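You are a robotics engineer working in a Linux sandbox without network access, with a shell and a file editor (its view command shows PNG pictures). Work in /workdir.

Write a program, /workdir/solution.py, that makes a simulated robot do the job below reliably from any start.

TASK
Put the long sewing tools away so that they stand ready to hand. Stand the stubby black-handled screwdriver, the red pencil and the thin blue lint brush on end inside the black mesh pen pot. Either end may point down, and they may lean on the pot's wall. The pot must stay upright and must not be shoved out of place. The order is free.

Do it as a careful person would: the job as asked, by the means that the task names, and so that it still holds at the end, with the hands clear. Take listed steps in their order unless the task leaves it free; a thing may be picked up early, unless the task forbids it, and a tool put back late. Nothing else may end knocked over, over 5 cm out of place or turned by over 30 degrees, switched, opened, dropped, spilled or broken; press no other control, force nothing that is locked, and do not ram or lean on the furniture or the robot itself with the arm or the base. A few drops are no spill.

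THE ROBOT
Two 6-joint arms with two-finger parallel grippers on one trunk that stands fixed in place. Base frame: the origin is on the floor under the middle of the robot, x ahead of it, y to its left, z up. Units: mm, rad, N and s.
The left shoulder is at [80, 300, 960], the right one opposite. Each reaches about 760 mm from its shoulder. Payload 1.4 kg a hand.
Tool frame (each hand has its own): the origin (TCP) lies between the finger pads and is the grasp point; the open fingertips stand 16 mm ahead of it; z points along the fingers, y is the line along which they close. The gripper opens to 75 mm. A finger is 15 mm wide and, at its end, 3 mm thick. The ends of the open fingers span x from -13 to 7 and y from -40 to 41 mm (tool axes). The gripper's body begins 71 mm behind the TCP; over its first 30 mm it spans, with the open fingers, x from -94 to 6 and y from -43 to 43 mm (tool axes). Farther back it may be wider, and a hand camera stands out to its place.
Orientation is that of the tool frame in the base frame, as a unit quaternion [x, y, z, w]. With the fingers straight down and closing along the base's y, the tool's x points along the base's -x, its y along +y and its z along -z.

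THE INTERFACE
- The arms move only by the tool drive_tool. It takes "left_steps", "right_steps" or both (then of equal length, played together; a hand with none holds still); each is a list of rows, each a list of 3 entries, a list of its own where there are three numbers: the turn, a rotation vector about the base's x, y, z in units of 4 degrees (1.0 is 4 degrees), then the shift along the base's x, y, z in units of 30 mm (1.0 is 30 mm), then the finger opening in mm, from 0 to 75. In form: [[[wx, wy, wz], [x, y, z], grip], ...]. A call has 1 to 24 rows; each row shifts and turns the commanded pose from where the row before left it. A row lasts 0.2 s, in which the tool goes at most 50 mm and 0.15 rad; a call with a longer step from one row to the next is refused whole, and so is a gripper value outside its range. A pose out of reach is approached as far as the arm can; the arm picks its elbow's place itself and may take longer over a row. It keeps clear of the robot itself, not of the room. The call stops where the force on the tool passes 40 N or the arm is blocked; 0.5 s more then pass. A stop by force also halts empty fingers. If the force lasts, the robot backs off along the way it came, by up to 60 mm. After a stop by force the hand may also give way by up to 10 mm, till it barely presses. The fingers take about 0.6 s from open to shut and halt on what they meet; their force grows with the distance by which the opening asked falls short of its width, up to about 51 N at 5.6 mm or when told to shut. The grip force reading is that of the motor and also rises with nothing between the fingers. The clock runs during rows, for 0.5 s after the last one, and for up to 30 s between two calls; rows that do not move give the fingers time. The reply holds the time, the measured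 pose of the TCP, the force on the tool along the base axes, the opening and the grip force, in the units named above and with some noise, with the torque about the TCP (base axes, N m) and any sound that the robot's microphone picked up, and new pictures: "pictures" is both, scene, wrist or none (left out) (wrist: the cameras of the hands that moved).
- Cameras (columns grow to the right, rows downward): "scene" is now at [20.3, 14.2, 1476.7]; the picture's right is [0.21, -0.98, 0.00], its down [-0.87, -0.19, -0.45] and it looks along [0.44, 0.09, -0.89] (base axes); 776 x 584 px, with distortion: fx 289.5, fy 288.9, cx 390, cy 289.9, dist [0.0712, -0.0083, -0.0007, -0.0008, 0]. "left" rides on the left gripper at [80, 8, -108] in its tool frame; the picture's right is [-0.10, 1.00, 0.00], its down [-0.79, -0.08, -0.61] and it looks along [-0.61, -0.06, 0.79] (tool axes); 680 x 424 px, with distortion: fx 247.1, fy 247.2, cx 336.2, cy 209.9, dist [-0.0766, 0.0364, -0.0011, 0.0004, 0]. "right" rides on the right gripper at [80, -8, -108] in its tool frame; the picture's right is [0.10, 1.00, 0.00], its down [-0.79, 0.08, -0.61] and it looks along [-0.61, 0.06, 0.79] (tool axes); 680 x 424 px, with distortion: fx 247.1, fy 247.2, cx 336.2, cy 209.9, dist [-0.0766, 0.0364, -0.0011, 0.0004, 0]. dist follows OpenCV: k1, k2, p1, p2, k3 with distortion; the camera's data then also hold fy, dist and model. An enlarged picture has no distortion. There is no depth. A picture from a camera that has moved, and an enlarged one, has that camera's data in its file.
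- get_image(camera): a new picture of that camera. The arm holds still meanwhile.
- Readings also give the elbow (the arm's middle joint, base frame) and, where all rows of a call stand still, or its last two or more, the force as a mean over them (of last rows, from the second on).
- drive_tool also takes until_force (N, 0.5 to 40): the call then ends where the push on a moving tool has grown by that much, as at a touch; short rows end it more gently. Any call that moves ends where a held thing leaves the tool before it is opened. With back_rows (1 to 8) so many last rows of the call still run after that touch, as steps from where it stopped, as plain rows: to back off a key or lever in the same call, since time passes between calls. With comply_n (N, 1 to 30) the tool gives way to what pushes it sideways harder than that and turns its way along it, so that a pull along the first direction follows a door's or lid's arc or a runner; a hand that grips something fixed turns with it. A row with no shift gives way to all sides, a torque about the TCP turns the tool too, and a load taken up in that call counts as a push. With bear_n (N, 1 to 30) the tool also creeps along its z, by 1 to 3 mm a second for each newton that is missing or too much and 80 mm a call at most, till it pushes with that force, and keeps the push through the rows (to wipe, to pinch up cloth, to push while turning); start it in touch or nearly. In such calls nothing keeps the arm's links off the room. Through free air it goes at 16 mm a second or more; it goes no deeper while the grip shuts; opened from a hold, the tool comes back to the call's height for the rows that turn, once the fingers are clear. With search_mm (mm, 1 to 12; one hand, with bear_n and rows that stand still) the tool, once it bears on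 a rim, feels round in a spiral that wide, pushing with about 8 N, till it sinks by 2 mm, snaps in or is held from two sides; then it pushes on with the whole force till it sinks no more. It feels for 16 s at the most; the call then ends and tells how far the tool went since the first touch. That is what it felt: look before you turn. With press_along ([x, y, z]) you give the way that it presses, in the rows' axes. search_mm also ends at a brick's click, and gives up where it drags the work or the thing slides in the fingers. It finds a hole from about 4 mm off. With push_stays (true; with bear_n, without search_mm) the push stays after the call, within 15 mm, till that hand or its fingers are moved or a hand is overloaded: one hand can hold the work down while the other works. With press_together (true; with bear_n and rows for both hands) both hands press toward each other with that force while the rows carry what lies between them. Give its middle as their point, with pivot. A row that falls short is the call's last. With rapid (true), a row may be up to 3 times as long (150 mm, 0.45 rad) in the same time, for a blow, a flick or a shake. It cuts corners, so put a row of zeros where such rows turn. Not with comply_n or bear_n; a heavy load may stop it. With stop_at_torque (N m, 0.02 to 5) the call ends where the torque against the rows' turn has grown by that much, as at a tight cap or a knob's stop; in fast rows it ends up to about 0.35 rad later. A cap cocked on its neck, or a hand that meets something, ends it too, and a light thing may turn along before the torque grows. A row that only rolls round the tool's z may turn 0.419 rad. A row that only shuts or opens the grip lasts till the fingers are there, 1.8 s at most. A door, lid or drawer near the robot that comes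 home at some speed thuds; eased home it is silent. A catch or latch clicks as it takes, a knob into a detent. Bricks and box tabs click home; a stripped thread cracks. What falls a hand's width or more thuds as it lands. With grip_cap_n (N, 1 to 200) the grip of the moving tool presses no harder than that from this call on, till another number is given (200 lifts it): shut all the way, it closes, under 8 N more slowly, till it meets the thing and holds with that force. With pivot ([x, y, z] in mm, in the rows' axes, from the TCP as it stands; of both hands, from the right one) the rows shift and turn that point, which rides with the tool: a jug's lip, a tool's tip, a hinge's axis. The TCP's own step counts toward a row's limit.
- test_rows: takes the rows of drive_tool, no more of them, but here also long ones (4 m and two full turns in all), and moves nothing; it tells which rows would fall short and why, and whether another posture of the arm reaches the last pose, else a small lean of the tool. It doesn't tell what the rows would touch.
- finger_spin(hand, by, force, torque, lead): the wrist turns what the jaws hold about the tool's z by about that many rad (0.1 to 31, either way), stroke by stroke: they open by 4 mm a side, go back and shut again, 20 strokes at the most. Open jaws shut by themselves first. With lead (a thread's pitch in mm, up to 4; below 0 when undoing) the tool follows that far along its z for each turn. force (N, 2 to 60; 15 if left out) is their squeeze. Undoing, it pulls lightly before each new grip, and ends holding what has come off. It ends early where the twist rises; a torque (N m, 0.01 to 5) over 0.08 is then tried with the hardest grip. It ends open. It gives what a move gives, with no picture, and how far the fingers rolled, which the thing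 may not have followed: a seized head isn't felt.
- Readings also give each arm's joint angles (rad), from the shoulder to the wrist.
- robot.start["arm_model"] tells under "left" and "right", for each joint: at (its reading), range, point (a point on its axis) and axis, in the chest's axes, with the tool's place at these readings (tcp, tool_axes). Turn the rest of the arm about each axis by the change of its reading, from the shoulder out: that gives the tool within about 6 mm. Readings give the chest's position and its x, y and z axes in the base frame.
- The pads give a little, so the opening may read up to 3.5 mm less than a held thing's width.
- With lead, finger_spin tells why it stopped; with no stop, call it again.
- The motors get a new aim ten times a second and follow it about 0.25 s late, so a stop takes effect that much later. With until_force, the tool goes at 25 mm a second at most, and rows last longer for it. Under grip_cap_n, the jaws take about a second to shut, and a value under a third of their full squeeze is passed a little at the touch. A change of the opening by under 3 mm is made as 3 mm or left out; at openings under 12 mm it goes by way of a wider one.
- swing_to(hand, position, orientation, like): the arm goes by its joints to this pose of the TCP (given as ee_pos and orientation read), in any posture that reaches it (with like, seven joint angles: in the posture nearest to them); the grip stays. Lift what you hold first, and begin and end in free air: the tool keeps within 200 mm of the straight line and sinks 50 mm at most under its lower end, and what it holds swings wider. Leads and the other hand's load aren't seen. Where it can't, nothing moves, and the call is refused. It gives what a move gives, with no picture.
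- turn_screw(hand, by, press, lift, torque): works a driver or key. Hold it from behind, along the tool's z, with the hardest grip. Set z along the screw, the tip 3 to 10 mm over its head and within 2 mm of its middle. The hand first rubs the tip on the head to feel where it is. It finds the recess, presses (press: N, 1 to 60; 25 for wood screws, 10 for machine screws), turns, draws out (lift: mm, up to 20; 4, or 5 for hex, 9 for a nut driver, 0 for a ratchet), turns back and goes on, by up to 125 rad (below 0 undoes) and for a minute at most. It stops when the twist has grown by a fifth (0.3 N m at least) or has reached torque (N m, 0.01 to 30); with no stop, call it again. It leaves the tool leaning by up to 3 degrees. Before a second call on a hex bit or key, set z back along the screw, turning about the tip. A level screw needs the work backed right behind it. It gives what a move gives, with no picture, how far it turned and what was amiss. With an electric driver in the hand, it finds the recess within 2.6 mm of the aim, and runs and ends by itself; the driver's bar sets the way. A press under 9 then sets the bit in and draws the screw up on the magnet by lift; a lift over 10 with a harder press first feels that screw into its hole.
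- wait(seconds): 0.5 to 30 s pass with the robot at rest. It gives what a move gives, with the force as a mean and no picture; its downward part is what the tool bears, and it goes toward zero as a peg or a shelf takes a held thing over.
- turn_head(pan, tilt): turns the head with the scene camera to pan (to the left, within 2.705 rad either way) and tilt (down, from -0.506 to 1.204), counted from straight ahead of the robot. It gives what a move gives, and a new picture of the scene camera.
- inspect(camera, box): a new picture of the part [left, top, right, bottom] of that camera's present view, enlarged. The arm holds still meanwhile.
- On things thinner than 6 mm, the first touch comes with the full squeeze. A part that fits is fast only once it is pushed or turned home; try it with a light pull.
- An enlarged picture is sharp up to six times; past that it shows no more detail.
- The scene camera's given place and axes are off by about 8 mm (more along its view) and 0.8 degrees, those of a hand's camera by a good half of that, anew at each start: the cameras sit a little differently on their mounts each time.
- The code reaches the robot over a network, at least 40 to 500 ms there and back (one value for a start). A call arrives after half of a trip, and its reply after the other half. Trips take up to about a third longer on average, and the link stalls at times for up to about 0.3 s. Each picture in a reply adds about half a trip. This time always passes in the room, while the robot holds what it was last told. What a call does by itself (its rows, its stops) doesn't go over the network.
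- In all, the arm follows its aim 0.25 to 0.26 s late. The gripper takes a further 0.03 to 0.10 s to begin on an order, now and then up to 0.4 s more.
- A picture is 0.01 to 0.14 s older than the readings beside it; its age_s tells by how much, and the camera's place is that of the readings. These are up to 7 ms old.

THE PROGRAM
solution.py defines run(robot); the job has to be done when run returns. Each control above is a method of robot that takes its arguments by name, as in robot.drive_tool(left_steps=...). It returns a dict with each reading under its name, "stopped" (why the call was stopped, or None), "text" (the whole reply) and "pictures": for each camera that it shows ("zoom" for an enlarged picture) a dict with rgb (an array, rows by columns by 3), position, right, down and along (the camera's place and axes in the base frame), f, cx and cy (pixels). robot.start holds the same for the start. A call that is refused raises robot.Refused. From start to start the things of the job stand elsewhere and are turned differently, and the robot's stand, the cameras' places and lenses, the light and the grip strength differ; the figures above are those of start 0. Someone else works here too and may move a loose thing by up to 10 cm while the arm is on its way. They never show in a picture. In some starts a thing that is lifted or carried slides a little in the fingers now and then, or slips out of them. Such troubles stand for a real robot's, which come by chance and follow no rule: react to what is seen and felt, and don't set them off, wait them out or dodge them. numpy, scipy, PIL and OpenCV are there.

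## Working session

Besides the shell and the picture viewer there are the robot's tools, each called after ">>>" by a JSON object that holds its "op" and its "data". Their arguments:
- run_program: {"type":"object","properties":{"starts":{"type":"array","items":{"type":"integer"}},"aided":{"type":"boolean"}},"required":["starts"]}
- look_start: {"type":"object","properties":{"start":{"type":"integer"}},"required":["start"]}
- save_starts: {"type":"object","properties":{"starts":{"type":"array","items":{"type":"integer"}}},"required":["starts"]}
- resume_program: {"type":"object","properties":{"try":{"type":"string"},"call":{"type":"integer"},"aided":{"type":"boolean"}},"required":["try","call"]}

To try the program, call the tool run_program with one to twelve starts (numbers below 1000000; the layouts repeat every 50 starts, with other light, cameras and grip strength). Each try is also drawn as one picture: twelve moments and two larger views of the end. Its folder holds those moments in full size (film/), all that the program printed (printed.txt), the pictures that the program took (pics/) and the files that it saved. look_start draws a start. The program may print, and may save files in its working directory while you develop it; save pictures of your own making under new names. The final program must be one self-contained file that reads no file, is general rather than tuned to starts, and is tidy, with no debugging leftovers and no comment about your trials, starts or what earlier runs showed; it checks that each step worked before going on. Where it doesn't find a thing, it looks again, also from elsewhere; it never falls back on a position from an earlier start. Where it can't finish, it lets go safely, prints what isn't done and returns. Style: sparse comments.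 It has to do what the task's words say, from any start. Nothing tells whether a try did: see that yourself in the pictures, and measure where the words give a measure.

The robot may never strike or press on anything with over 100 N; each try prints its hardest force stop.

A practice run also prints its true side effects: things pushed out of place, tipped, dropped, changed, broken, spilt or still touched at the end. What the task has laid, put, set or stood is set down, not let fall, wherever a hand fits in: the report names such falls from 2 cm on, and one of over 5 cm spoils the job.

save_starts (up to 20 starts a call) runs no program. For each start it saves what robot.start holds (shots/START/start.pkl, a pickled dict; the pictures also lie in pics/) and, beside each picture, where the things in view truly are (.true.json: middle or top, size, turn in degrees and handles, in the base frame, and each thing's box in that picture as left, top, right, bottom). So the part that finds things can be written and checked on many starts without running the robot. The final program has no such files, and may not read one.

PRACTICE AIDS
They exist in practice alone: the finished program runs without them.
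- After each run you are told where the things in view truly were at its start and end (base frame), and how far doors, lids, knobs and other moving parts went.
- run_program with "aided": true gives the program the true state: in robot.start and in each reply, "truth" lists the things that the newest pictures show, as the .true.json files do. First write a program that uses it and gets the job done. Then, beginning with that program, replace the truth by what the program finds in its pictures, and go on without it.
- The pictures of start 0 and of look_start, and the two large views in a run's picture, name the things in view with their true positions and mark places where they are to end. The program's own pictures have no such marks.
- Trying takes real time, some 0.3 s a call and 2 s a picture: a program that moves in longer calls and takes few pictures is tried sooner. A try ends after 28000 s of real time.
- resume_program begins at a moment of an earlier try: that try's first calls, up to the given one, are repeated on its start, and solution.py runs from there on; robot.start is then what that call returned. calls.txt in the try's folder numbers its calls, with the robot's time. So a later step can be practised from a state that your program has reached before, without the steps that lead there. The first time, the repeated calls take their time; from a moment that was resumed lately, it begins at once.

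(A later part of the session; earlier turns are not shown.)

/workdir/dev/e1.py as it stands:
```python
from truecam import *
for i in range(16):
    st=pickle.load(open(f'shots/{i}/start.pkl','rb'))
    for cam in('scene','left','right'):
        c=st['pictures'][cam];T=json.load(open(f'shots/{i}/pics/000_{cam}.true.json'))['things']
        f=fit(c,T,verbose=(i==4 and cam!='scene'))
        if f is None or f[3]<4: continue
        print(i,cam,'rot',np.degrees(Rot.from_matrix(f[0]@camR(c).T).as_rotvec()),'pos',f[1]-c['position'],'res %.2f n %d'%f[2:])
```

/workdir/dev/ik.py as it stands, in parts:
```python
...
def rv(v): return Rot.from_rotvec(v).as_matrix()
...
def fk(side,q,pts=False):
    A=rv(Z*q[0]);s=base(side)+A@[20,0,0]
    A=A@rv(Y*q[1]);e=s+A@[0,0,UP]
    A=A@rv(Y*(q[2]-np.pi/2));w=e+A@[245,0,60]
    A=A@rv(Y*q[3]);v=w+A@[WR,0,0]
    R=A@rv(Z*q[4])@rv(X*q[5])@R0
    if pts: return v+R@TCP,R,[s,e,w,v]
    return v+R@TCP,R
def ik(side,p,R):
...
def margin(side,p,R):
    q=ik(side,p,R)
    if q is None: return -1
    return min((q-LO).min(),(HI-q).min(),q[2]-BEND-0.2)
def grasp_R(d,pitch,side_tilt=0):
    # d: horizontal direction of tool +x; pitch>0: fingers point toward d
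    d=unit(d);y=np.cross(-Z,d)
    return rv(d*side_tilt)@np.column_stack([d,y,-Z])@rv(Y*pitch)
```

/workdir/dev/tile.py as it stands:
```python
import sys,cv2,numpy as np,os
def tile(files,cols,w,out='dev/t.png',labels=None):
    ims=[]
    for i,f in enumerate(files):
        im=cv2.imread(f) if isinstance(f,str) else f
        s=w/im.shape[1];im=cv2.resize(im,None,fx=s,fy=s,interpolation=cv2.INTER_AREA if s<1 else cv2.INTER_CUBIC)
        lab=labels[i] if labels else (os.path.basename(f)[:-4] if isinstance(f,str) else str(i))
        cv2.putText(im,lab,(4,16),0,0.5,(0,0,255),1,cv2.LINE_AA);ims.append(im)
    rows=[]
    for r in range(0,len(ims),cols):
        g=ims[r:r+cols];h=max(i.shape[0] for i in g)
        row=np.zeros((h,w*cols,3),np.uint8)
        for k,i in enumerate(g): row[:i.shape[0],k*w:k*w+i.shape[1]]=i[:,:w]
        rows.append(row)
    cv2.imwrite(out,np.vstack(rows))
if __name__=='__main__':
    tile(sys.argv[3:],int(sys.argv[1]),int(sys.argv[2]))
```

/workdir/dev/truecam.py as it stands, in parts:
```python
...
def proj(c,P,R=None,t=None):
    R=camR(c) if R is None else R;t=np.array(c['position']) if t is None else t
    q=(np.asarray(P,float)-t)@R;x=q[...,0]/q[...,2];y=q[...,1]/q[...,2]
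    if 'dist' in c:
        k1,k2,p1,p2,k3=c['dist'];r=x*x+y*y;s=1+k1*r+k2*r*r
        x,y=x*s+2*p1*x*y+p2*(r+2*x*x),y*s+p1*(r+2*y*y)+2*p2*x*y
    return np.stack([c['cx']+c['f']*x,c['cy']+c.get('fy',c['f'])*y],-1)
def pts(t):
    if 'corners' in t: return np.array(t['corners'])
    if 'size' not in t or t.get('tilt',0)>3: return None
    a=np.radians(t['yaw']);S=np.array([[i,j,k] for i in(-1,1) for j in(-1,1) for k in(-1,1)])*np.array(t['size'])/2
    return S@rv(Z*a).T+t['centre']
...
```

```bash
cd /workdir && python3 dev/e1.py
```

```text
0 scene rot [-2.54 -1.13 -0.9 ] pos [-25.94  35.47   6.53] res 0.79 n 6
0 left rot [ 3.07 -9.81  1.21] pos [-95.26  21.92 -24.04] res 0.83 n 4
0 right rot [-3.13  6.05  2.12] pos [-20.57 -43.08  62.57] res 1.71 n 6
1 scene rot [-1.64  2.66 -2.67] pos [13.85 46.49 58.25] res 2.04 n 6
1 left rot [ 0.28 -1.02  1.07] pos [-11.86  -3.31  -9.71] res 1.83 n 5
1 right rot [-0.81 -5.03  0.53] pos [-27.76  -4.32   5.78] res 1.82 n 6
2 scene rot [-1.78 -0.3  -0.67] pos [-23.27  51.46  26.9 ] res 1.18 n 6
2 left rot [ 1.26 -5.21  1.23] pos [-25.6  -12.89 -42.48] res 2.58 n 4
2 right rot [-3.   -2.82 -0.87] pos [-25.32   6.82  -2.34] res 2.12 n 6
3 scene rot [-1.02 -1.08 -0.98] pos [-18.89  19.91  12.26] res 1.28 n 6
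3 left rot [ 1.21 -1.48 -2.83] pos [ -1.54   5.47 -16.82] res 0.62 n 4
3 right rot [-0.51 -0.54  0.75] pos [-18.31   4.74  -3.71] res 1.61 n 6
4 scene rot [0.8  0.81 0.27] pos [11.53 -2.08 10.1 ] res 1.40 n 8
     pen pot [-33. 217. 139. 337.] [ 0.   -1.8  12.28  0.17]
     pencil [161. 105. 341. 150.] [ 0.01 -0.02 -0.52  4.56]
     lint brush [-26. 189.  50. 241.] [  0.   -36.02  -0.05   3.85]
     marking chalk [331. 303. 344. 321.] [-0.83 -2.9  16.84  0.94]
4 left rot [-0.96  2.53  0.99] pos [-5.35  0.68 11.76] res 0.89 n 4
     stubby screwdriver [420. 178. 476. 228.] [-17.54  -5.47  14.4   29.59]
     pen pot [509. 215. 690. 339.] [ -6.15   0.21   0.   -16.89]
     lint brush [489. 138. 534. 235.] [ 1.49  7.63 -0.21 -0.33]
     marking chalk [653. 311. 677. 323.] [-24.24  -4.95   1.14   2.96]
     marking chalk [692. 314. 706. 329.] [ 0.   -0.11  0.    0.31]
     empty parts tray [569. 331. 690. 369.] [ 0.18  1.7   0.   -2.24]
4 right rot [ 1.19  2.78 -0.54] pos [ -5.   -25.11  31.27] res 1.60 n 6
5 scene rot [ 0.21 -1.93  0.82] pos [ -0.26  -3.06 -18.24] res 1.12 n 6
5 left rot [-0.8  -6.19 -6.33] pos [  5.6   19.33 -28.57] res 1.01 n 5
5 right rot [-3.74 -0.08  0.96] pos [-0.86  3.    4.75] res 3.13 n 6
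6 scene rot [-1.99 -0.34 -1.28] pos [-19.56  34.56  23.02] res 1.83 n 6
6 left rot [-2.45 -2.83 -2.24] pos [ -9.72  14.84 -18.46] res 1.93 n 6
6 right rot [-0.92 -0.41  1.48] pos [-20.35 -31.24  29.99] res 3.25 n 6
7 scene rot [-1.27 -1.74 -0.97] pos [-18.63  27.47 -16.09] res 1.82 n 6
7 left rot [0.08 1.54 2.77] pos [2.12 1.42 1.4 ] res 1.13 n 4
7 right rot [-6.67 -5.03 -5.02] pos [-48.54  33.46  22.11] res 1.71 n 5
8 scene rot [-2.82 -0.53 -0.23] pos [-24.98  42.31  19.73] res 1.19 n 5
8 left rot [ 3.26  0.45 -2.86] pos [ 0.35 10.8  30.55] res 3.42 n 6
8 right rot [ 0.15 -0.47  0.95] pos [-13.84  -0.49   3.25] res 1.98 n 6
9 scene rot [-1.24 -1.94  0.01] pos [-29.95   7.8   -7.12] res 0.98 n 6
9 left rot [5.25 4.03 4.7 ] pos [-33.75 -26.43  42.81] res 2.65 n 4
9 right rot [ -9.46 -17.18  -3.41] pos [-62.05  42.41 -24.3 ] res 1.65 n 5
10 scene rot [-0.39  0.37 -2.37] pos [-27.07  14.8   37.18] res 1.15 n 6
10 left rot [ 4.13 -0.76 -3.57] pos [-9.37 -5.71  6.23] res 1.24 n 4
10 right rot [-0.43  0.9   1.93] pos [-4.57  0.17 -1.71] res 2.26 n 6
11 scene rot [ 0.46 -0.39 -0.19] pos [ 6.15 -4.61 -0.22] res 1.78 n 6
11 left rot [ 2.07 -3.4  -3.66] pos [-18.83  11.76  13.21] res 4.61 n 6
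11 right rot [-2.14 -3.17  2.23] pos [-20.64   5.35   8.61] res 3.15 n 6
12 scene rot [0.27 0.13 0.04] pos [-2.5  -4.04  3.09] res 1.02 n 6
12 left rot [ 0.59 -2.11 -1.77] pos [-17.07  -2.11 -14.39] res 1.94 n 5
12 right rot [ 0.05 -3.24  0.87] pos [-33.02   4.09   6.72] res 1.60 n 6
13 scene rot [-3.5  -0.47 -1.88] pos [-18.13  59.26  12.08] res 1.37 n 7
13 left rot [-1.61  1.33  2.96] pos [-14.27   0.01   8.32] res 2.56 n 5
13 right rot [-2.13  1.23  1.49] pos [-2.63  0.77 15.54] res 3.21 n 8
14 scene rot [-1.27  0.01 -1.59] pos [-1.96 18.34  6.44] res 1.32 n 6
14 left rot [-0.27  2.11  0.47] pos [-1.42  3.62  7.72] res 0.86 n 5
14 right rot [-5.43 -9.23  3.87] pos [-121.99 -123.14   79.64] res 3.03 n 5
15 scene rot [-3.28 -0.3  -1.73] pos [-40.51  71.83  29.69] res 1.20 n 6
15 left rot [-2.6  -4.23 -4.25] pos [ -0.32  33.43 -37.35] res 1.27 n 5
15 right rot [-0.93  2.35  5.23] pos [ -2.   -18.09   7.99] res 1.89 n 6
```

```bash
cd /workdir && cat > dev/common.py <<'E'
import pickle
np.set_printoptions(precision=2,suppress=True)
D=np.radians
LOG=[]
def pose(r,s): return np.array(r[s+'_ee_pos']),Rot.from_quat(r[s+'_orientation']).as_matrix()
def hd(a): return np.array([np.cos(D(a)),np.sin(D(a)),0])
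class B:
    def __init__(s,robot):
        s.robot=robot;s.last=robot.start;s.cmd={h:pose(robot.start,h) for h in('left','right')};LOG.append(('start',robot.start))
    def rec(s,tag,r):
        if 'left_ee_pos' in r: s.last=r
        else: r={**{k:v for k,v in s.last.items() if k not in('pictures','truth')},**r}
        LOG.append((tag,r));return r
    def go(s,h,p,R,g=75,pics=None,tag='',**k2):
        p=np.array(p,float);p0,R0_=s.cmd[h];q0=ik(h,p0,R0_);q1=ik(h,p,R)
        n=int(np.ceil(max(np.abs(q1-q0).max()/0.08,np.linalg.norm(p-p0)/30,1)))
        rows=[];pp,RR=p0,R0_
        for k in range(1,n+1):
            a,B=fk(h,q0+(q1-q0)*k/n)
            rows.append([list(Rot.from_matrix(B@RR.T).as_rotvec()/D(4)),list((a-pp)/30),g]);pp,RR=a,B
        while rows:
            kw={h+'_steps':rows[:24]};rows=rows[24:]
            if pics and not rows: kw['pictures']=pics
            r=s.robot.drive_tool(**kw,**k2)
        s.cmd[h]=(p,R);s.rec(tag,r);a,B=pose(r,h)
        print(tag,h,'at',a,'err',a-p,np.degrees(Rot.from_matrix(B@R.T).as_rotvec()),r[h+'_ft_force'],r[h+'_width'],r['stopped'],r['t'])
        return r
    def zoom(s,c,name,P,half,tag):
        v=np.array(P)-c['position'];z=v@c['along']
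        u=c['cx']+c['f']*(v@c['right'])/z;w=c['cy']+c['f']*(v@c['down'])/z;h=half*c['f']/z
        H,W=c['rgb'].shape[:2]
        return s.rec(tag,s.robot.inspect(camera=name,box=[int(max(0,u-h)),int(max(0,w-h*H/W)),int(min(W,u+h)),int(min(H,w+h*H/W))]))
E
cat dev/ik.py dev/common.py > solution.py && cat >> solution.py <<'E'
def run(robot):
    b=B(robot);T={t['name']:t for t in robot.start['truth']}
    for h,sg in(('left',1),('right',-1)): b.go(h,[300,420*sg,1000],grasp_R(hd(180+20*sg),D(-10)),tag='park')
    c=b.rec('head',robot.turn_head(pan=0,tilt=0.95))['pictures']['scene']
    b.zoom(c,'scene',[560,200,780],280,'zl');b.zoom(c,'scene',[560,-200,780],280,'zr')
    for n in('stubby screwdriver','pen pot','pencil','lint brush'): b.zoom(c,'scene',T[n]['centre'],100,n)
    k=0
    for h,sg in(('right',-1),('left',1)):
        for p,a,pit,tl in (([470,150,960],180,0,0),([470,150,930],180,0,0),([470,150,960],180,0,0),([500,150,960],180,0,0),([470,150,960],180,0,0),([470,120,960],180,0,0),([470,150,960],180,0,0),
            ([470,150,960],180,-25,0),([470,150,960],130,-25,0),([470,150,960],110,-45,0),([470,120,960],130,0,0),([450,150,930],245,20,0),([530,100,950],245,0,-20),([530,100,950],245,0,20),([380,100,960],180,-15,0)):
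            p=np.array(p)*[1,sg,1];R=grasp_R(hd(a*sg),D(pit),D(tl*sg))
            if margin(h,p,R)<0: print('skip',p,a,pit);continue
            b.go(h,p,R,pics='wrist',tag=f'w{k}{h}');k+=1
        b.go(h,[300,420*sg,1000],grasp_R(hd(180+20*sg),D(-10)),tag='park')
    pickle.dump(LOG,open('log.pkl','wb'))
E
```

```text
(no output)
```

>>> {"op": "run_program", "data": {"starts": [4,21], "aided": true}}

```text
start 4: the program ran to its end; ended at 56 s after 25 calls; force stops 0; side effects: none; picture: runs/004_start4/film.png
truly, at the start (base frame, mm): stubby screwdriver middle [472.0, -187.0, 796.0], turned -23.0 degrees; pen pot middle [509.0, -20.0, 829.0], turned 97.0 degrees; pencil middle [377.0, 217.0, 784.0], turned 97.0 degrees; lint brush middle [441.0, -108.0, 784.0], turned 11.0 degrees; marking chalk middle [671.0, 289.0, 783.0], turned -20.0 degrees; marking chalk middle [674.0, 361.0, 783.0], turned -70.0 degrees; calico swatch middle [674.0, -133.0, 780.0], its own corners [[607.0, -81.0, 781.0], [611.0, -180.0, 780.0], [740.0, -182.0, 780.0], [735.0, -84.0, 781.0]], 100% lying open; cotton swatch middle [683.0, 147.0, 780.0], its own corners [[629.0, 212.0, 780.0], [611.0, 115.0, 782.0], [736.0, 84.0, 780.0], [754.0, 181.0, 780.0]], 100% lying open; empty parts tray middle [790.0, 320.0, 789.0], turned -90.0 degrees; front machine bobbin cover middle [796.0, -402.0, 861.0], slid to 0.0 (shut 0.0, open 32.0); bobbin middle [797.0, -400.0, 853.0], turned -90.0 degrees; denim swatch middle [673.0, 6.0, 781.0], its own corners [[621.0, 72.0, 781.0], [600.0, -24.0, 781.0], [724.0, -57.0, 781.0], [745.0, 39.0, 781.0]], 100% lying open; front machine threader grip middle [826.0, -378.0, 917.0], turned to -0.0 degrees (shut 0.0,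 open 10.0); front machine take-up lever middle [791.0, -419.0, 1047.0], slid to 0.0 (shut 0.0, open 46.0); front machine needle bar middle [830.0, -400.0, 930.0], slid to 0.0 (shut 0.0, open 32.0)
truly, at the end (base frame, mm): stubby screwdriver middle [472.0, -187.0, 796.0], turned -23.0 degrees; pen pot middle [509.0, -20.0, 829.0], turned 97.0 degrees; pencil middle [377.0, 217.0, 784.0], turned 97.0 degrees; lint brush middle [441.0, -108.0, 784.0], turned 11.0 degrees; marking chalk middle [674.0, 361.0, 783.0], turned -70.0 degrees; marking chalk middle [671.0, 289.0, 783.0], turned -20.0 degrees
truly, parts that move: front machine bobbin cover slides from 0 (shut) to 32 (open) mm: 0 at the start, 0 to 0 on the way, 0 at the end; front machine threader grip turns from 0 (shut) to 10 (open) degrees: -0 at the start, -0 to -0 on the way, -0 at the end; front machine take-up lever slides from 0 (shut) to 46 (open) mm: 0 at the start, 0 to 0 on the way, 0 at the end; front machine needle bar slides from 0 (shut) to 32 (open) mm: 0 at the start, 0 to 0 on the way, 0 at the end; front machine presser foot slides from 0 (shut) to 9 (open) mm: -0 at the start, -0 to -0 on the way, -0 at the end
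park left at [302.5 420.5 998.6] err [ 2.5  0.5 -1.4] [0.2  0.02 0.13] [4.9, 0.7, 2.8] 74.9 None 2.1
park right at [ 302.8 -422.6  998.7] err [ 2.8 -2.6 -1.3] [-0.27  0.37 -0.04] [4.0, -0.9, 2.2] 74.9 None 4.2
skip [ 470 -150  960] 180 0
skip [ 470 -150  930] 180 0
skip [ 470 -150  960] 180 0
skip [ 500 -150  960] 180 0
skip [ 470 -150  960] 180 0
skip [ 470 -120  960] 180 0
skip [ 470 -150  960] 180 0
w0right right at [ 468.2 -151.4  960.6] err [-1.8 -1.4  0.6] [0.24 0.76 0.52] [-6.8, -3.3, -2.1] 74.9 None 10.9
w1right right at [ 468.7 -149.7  961.9] err [-1.3  0.3  1.9] [-0.39 -0.25 -0.33] [-5.3, -1.1, -2.3] 74.9 None 14.0
w2right right at [ 469.3 -150.4  955.5] err [-0.7 -0.4 -4.5] [-0.56  0.67 -0.31] [-1.6, 2.0, -0.7] 74.9 None 16.1
skip [ 470 -120  960] 130 0
w3right right at [ 448.4 -147.5  932.3] err [-1.6  2.5  2.3] [ 0.46 -0.7   0.67] [-9.4, -1.5, -1.4] 74.9 None 23.1
skip [ 530 -100  950] 245 0
w4right right at [ 526.8 -101.4  939.5] err [ -3.2  -1.4 -10.5] [-0.46  1.56  0.11] [-2.3, -1.7, -2.8] 74.9 None 25.0
w5right right at [381.5 -97.7 956.4] err [ 1.5  2.3 -3.6] [ 0.29  0.07 -0.42] [5.0, 3.0, 1.8] 74.9 None 28.2
park right at [ 302.8 -422.4  998.3] err [ 2.8 -2.4 -1.7] [-0.43  0.06 -0.15] [2.7, -1.6, 2.1] 74.9 None 31.7
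skip [470 150 960] 180 0
skip [470 150 930] 180 0
skip [470 150 960] 180 0
skip [500 150 960] 180 0
skip [470 150 960] 180 0
skip [470 120 960] 180 0
skip [470 150 960] 180 0
w6left left at [467.5 150.9 961.5] err [-2.5  0.9  1.5] [-0.06  0.51 -0.25] [-2.9, 1.2, -0.2] 74.9 None 34.6
w7left left at [469.7 149.8 962.1] err [-0.3 -0.2  2.1] [ 0.05 -0.25  0.12] [2.3, -0.4, 1.5] 74.9 None 37.8
w8left left at [470.6 149.2 956.3] err [ 0.6 -0.8 -3.7] [0.46 0.82 0.07] [4.6, -1.1, 0.5] 74.9 None 39.9
skip [470 120 960] 130 0
w9left left at [449.3 148.6 932.8] err [-0.7 -1.4  2.8] [-0.41 -0.54 -0.6 ] [-3.7, 0.4, 0.7] 74.9 None 46.9
skip [530 100 950] 245 0
w10left left at [528.8  99.9 945. ] err [-1.2 -0.1 -5. ] [ 0.07  0.88 -0.16] [10.3, -2.0, 1.5] 74.9 None 48.8
w11left left at [382.   99.6 957.2] err [ 2.  -0.4 -2.8] [-0.27  0.41  0.31] [8.1, -4.2, 1.9] 74.9 None 52.1
park left at [302.9 422.2 999.2] err [ 2.9  2.2 -0.8] [ 0.3   0.26 -0.08] [3.1, 0.0, 0.5] 74.9 None 55.6

start 21: the program ran to its end; ended at 55 s after 25 calls; force stops 0; side effects: none; picture: runs/004_start21/film.png
truly, at the start (base frame, mm): stubby screwdriver middle [431.0, -132.0, 796.0], turned 49.0 degrees; pen pot middle [467.0, -16.0, 829.0], turned -11.0 degrees; pencil middle [461.0, 200.0, 784.0], turned -94.0 degrees; lint brush middle [500.0, -256.0, 784.0], turned -144.0 degrees; marking chalk middle [674.0, 311.0, 783.0], turned -70.0 degrees; marking chalk middle [671.0, 239.0, 783.0], turned -20.0 degrees; calico swatch middle [674.0, -183.0, 780.0], its own corners [[607.0, -131.0, 781.0], [611.0, -230.0, 780.0], [740.0, -232.0, 780.0], [735.0, -134.0, 781.0]], 100% lying open; cotton swatch middle [683.0, 97.0, 780.0], its own corners [[629.0, 162.0, 780.0],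 [611.0, 65.0, 782.0], [736.0, 34.0, 780.0], [754.0, 131.0, 780.0]], 100% lying open; denim swatch middle [673.0, -44.0, 781.0], its own corners [[621.0, 22.0, 781.0], [600.0, -74.0, 781.0], [724.0, -107.0, 781.0], [745.0, -11.0, 781.0]], 100% lying open; empty parts tray middle [790.0, 270.0, 789.0], turned -90.0 degrees; front machine threader grip middle [826.0, -428.0, 917.0], turned to -0.0 degrees (shut 0.0, open 10.0)
truly, at the end (base frame, mm): stubby screwdriver middle [431.0, -132.0, 796.0], turned 49.0 degrees; pen pot middle [467.0, -16.0, 829.0], turned -11.0 degrees; pencil middle [461.0, 200.0, 784.0], turned -94.0 degrees; lint brush middle [500.0, -256.0, 784.0], turned -144.0 degrees; marking chalk middle [674.0, 311.0, 783.0], turned -70.0 degrees
truly, parts that move: front machine threader grip turns from 0 (shut) to 10 (open) degrees: -0 at the start, -0 to -0 on the way, -0 at the end; front machine bobbin cover slides from 0 (shut) to 32 (open) mm: 0 at the start, 0 to 0 on the way, 0 at the end
park left at [301.8 421.4 999.7] err [ 1.8  1.4 -0.3] [ 0.59 -0.15  0.05] [3.3, 0.7, 1.3] 74.9 None 2.0
park right at [ 303.5 -421.   999.9] err [ 3.5 -1.  -0.1] [-0.34  0.04  0.08] [5.8, -0.7, 3.5] 74.9 None 4.2
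skip [ 470 -150  960] 180 0
skip [ 470 -150  930] 180 0
skip [ 470 -150  960] 180 0
skip [ 500 -150  960] 180 0
skip [ 470 -150  960] 180 0
skip [ 470 -120  960] 180 0
skip [ 470 -150  960] 180 0
w0right right at [ 464.1 -152.2  960.2] err [-5.9 -2.2  0.2] [0.11 0.63 0.02] [-7.5, -2.3, -3.2] 74.9 None 10.6
w1right right at [ 469.3 -150.1  961. ] err [-0.7 -0.1  1. ] [ 0.12 -0.29 -0.21] [-9.1, -1.3, -3.3] 74.9 None 13.7
w2right right at [ 470.4 -149.6  956.3] err [ 0.4  0.4 -3.7] [-0.49  0.79  0.02] [3.6, -0.2, 0.1] 74.9 None 15.7
skip [ 470 -120  960] 130 0
w3right right at [ 449.2 -148.5  932.5] err [-0.8  1.5  2.5] [ 0.47 -0.4   0.4 ] [-8.3, -0.6, -2.4] 74.9 None 22.7
skip [ 530 -100  950] 245 0
w4right right at [ 528.  -102.9  942.6] err [-2.  -2.9 -7.4] [0.02 0.98 0.02] [-4.5, -0.5, -2.0] 74.9 None 24.5
w5right right at [381.6 -99.2 957.6] err [ 1.6  0.8 -2.4] [ 0.36  0.18 -0.07] [6.3, 3.2, 1.7] 74.9 None 27.7
park right at [ 303.3 -421.1  999.8] err [ 3.3 -1.1 -0.2] [-0.32  0.04 -0.14] [4.6, -1.7, 1.8] 74.9 None 31.2
skip [470 150 960] 180 0
skip [470 150 930] 180 0
skip [470 150 960] 180 0
skip [500 150 960] 180 0
skip [470 150 960] 180 0
skip [470 120 960] 180 0
skip [470 150 960] 180 0
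w6left left at [468.4 150.9 962. ] err [-1.6  0.9  2. ] [-0.17  0.04 -0.27] [-8.6, 3.4, -3.0] 74.9 None 34.1
w7left left at [468.9 149.7 961.4] err [-1.1 -0.3  1.4] [-0.03 -0.48 -0.01] [-5.8, 0.8, -2.1] 74.9 None 37.1
w8left left at [470.3 149.1 955.7] err [ 0.3 -0.9 -4.3] [0.39 0.79 0.24] [-0.1, -0.8, -0.8] 74.9 None 39.2
skip [470 120 960] 130 0
w9left left at [447.4 147.8 933.3] err [-2.6 -2.2  3.3] [-0.23 -0.85 -0.73] [-10.4, 0.7, -1.9] 74.9 None 46.1
skip [530 100 950] 245 0
w10left left at [526.9 101.1 940.2] err [-3.1  1.1 -9.8] [ 0.46  1.8  -0.29] [2.2, 0.4, -1.0] 74.9 None 48.0
w11left left at [380.4  99.5 957. ] err [ 0.4 -0.5 -3. ] [-0.14  0.3   0.21] [7.2, -4.0, 2.7] 74.9 None 51.2
park left at [301.6 421.3 998.9] err [ 1.6  1.3 -1.1] [ 0.51 -0.28 -0.08] [3.8, 0.1, 3.2] 74.9 None 54.6
```

```bash
cd /workdir; P=runs/004_start21/pics; ls $P | grep png | tr '\n' ' '; python3 dev/tile.py 3 600 $P/*_zoom.png
```

```text
000_left.png 000_right.png 000_scene.png 003_scene.png 004_zoom.png 005_zoom.png 006_zoom.png 007_zoom.png 008_zoom.png 009_zoom.png 010_right.png 012_right.png 013_right.png 017_right.png 018_right.png 019_right.png 022_left.png 024_left.png 025_left.png 029_left.png 030_left.png 031_left.png 
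```

View /workdir/dev/t.png

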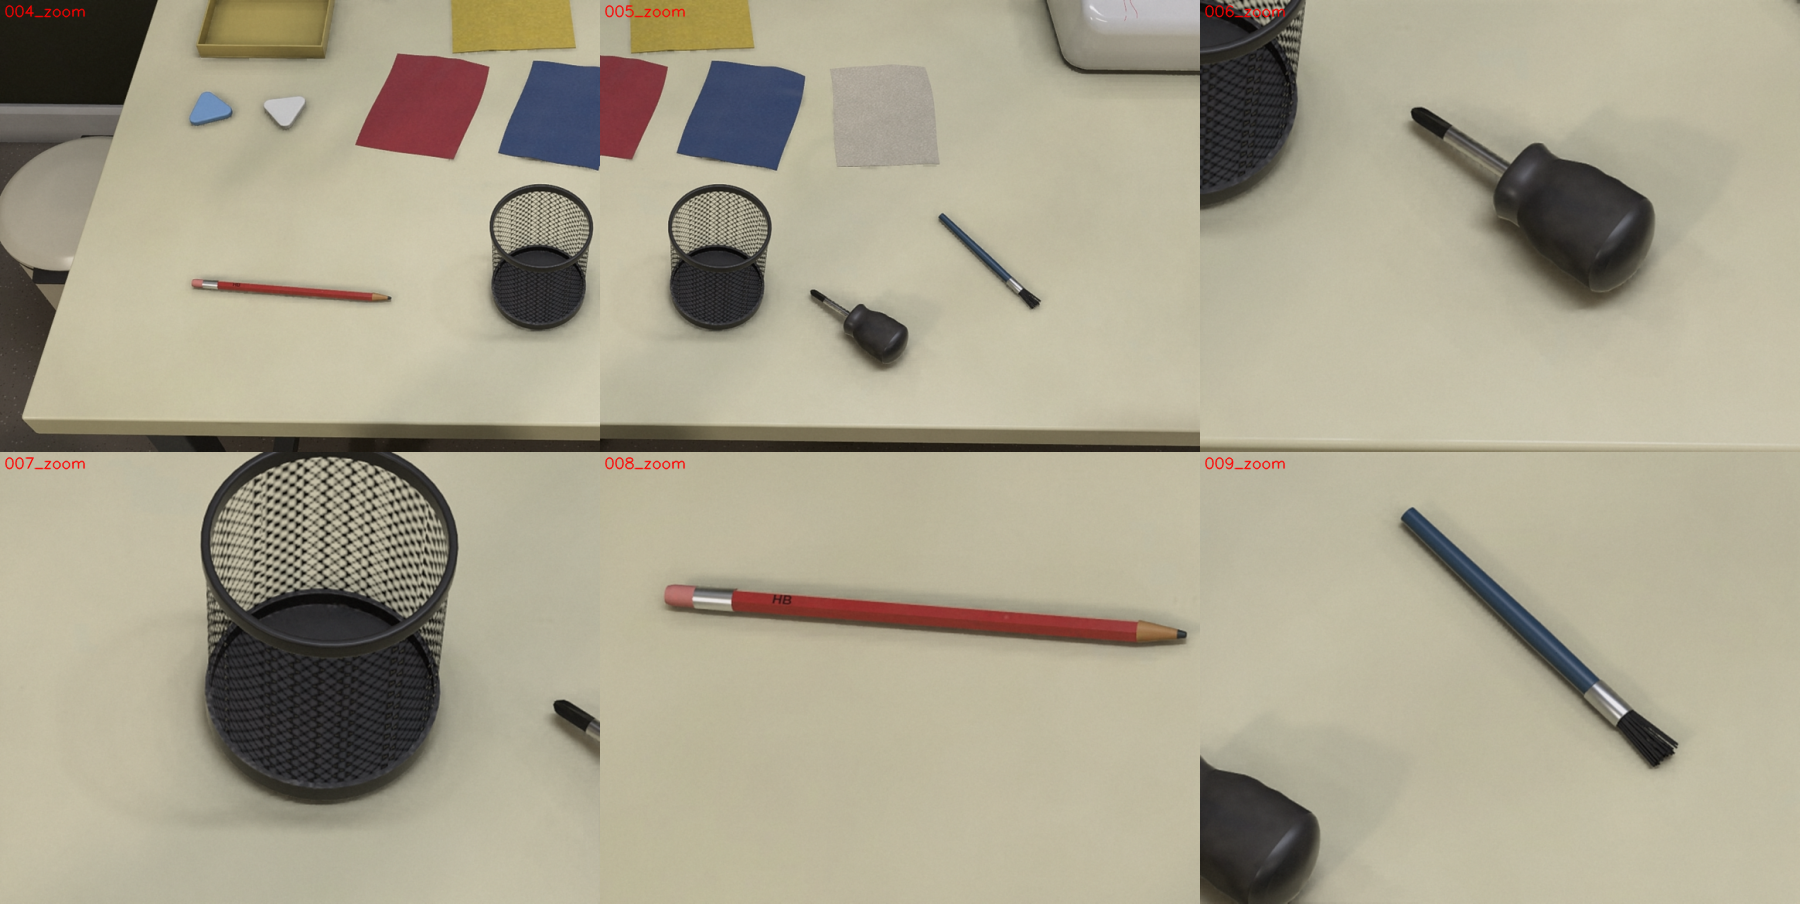

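```bash
cd /workdir && cat > dev/align.py <<'E'
from truecam import *
from scipy.ndimage import map_coordinates
from scipy.optimize import minimize
X0,Y0,NX,NY=200,-500,650,1100
def rays(c,uv):
    K=np.array([[c['f'],0,c['cx']],[0,c.get('fy',c['f']),c['cy']],[0,0,1]])
    uv=np.asarray(uv,float)
    n=cv2.undistortPointsIter(uv.reshape(-1,1,2),K,np.array(c.get('dist',np.zeros(5)),float),None,None,(3,30,1e-9)).reshape(uv.shape)
    return np.concatenate([n,np.ones(n.shape[:-1]+(1,))],-1)
def chans(rgb):
    im=cv2.GaussianBlur(rgb.astype(np.float32),(0,0),0.8)
    g=im.sum(2);t=np.median(im[(g>np.percentile(g,70))],0);n=im/t+0.03
    red=np.clip((np.log(n[...,0]/n[...,1])-0.3)/0.4,0,1)*(n[...,0]>0.3)*(np.log(n[...,2]/n[...,1])>-0.2)
    blue=np.clip((np.log(n[...,2]/n[...,0])-0.45)/0.3,0,1)*(n[...,2]>0.25)
    return np.dstack([red,blue]).astype(np.float32)
def synth(T):
    M=np.zeros((NX*4,NY*4,2),np.float32)
    def poly(P,ch):
        m=np.zeros(M.shape[:2],np.uint8);cv2.fillPoly(m,[np.round((np.array(P)[:,[1,0]]-[Y0,X0]+0.5)*4).astype(np.int32)],1);M[...,ch]+=m
    def bar(t,a,b,w,ch):
        d=np.array([np.cos(np.radians(t['yaw'])),np.sin(np.radians(t['yaw'])),0]);n=np.cross(Z,d);c=np.array(t['centre'])
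        poly([c+d*a+n*w,c+d*b+n*w,c+d*b-n*w,c+d*a-n*w],ch)
    for t in T:
        if t['name']=='cotton swatch': poly(t['corners'],0)
        if t['name']=='denim swatch': poly(t['corners'],1)
        if t['name']=='pencil': bar(t,-64,69,4,0);bar(t,-86,-76,4,0)
        if t['name']=='lint brush': bar(t,-59,29,3.5,1)
    return cv2.resize(M,(NY,NX),interpolation=cv2.INTER_AREA)
if __name__=='__main__':
    L=pickle.load(open(sys.argv[1],'rb'));T=L[0][1]['truth']
    from tile import tile
    ims=[]
    for tag,r in L:
        for n,c in r.get('pictures',{}).items():
            if tag[0]!='w': continue
            im=c['rgb'][...,::-1].copy()
            for t in T:
                P=pts(t)
                if t['name'] in('cotton swatch','denim swatch','calico swatch'):
                    cv2.polylines(im,[proj(c,P).astype(np.int32)],True,(0,255,0),1)
                if t['name'] in('pencil','lint brush','stubby screwdriver'):
                    d=rv(Z*np.radians(t['yaw']))@[t['size'][0]/2,0,0];P=np.array([t['centre']+d,t['centre']-d])
                    cv2.polylines(im,[proj(c,P).astype(np.int32)],False,(0,255,0),1)
                if t['name']=='pen pot':
                    a=np.linspace(0,6.3,40)
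                    for z in(780,878): cv2.polylines(im,[proj(c,np.c_[t['centre'][0]+40*np.cos(a),t['centre'][1]+40*np.sin(a),z+0*a]).astype(np.int32)],False,(0,255,0),1)
            ims.append(im)
    tile(ims,3,600)
E
python3 dev/align.py runs/004_start21/log.pkl
```

```text
(no output)
```

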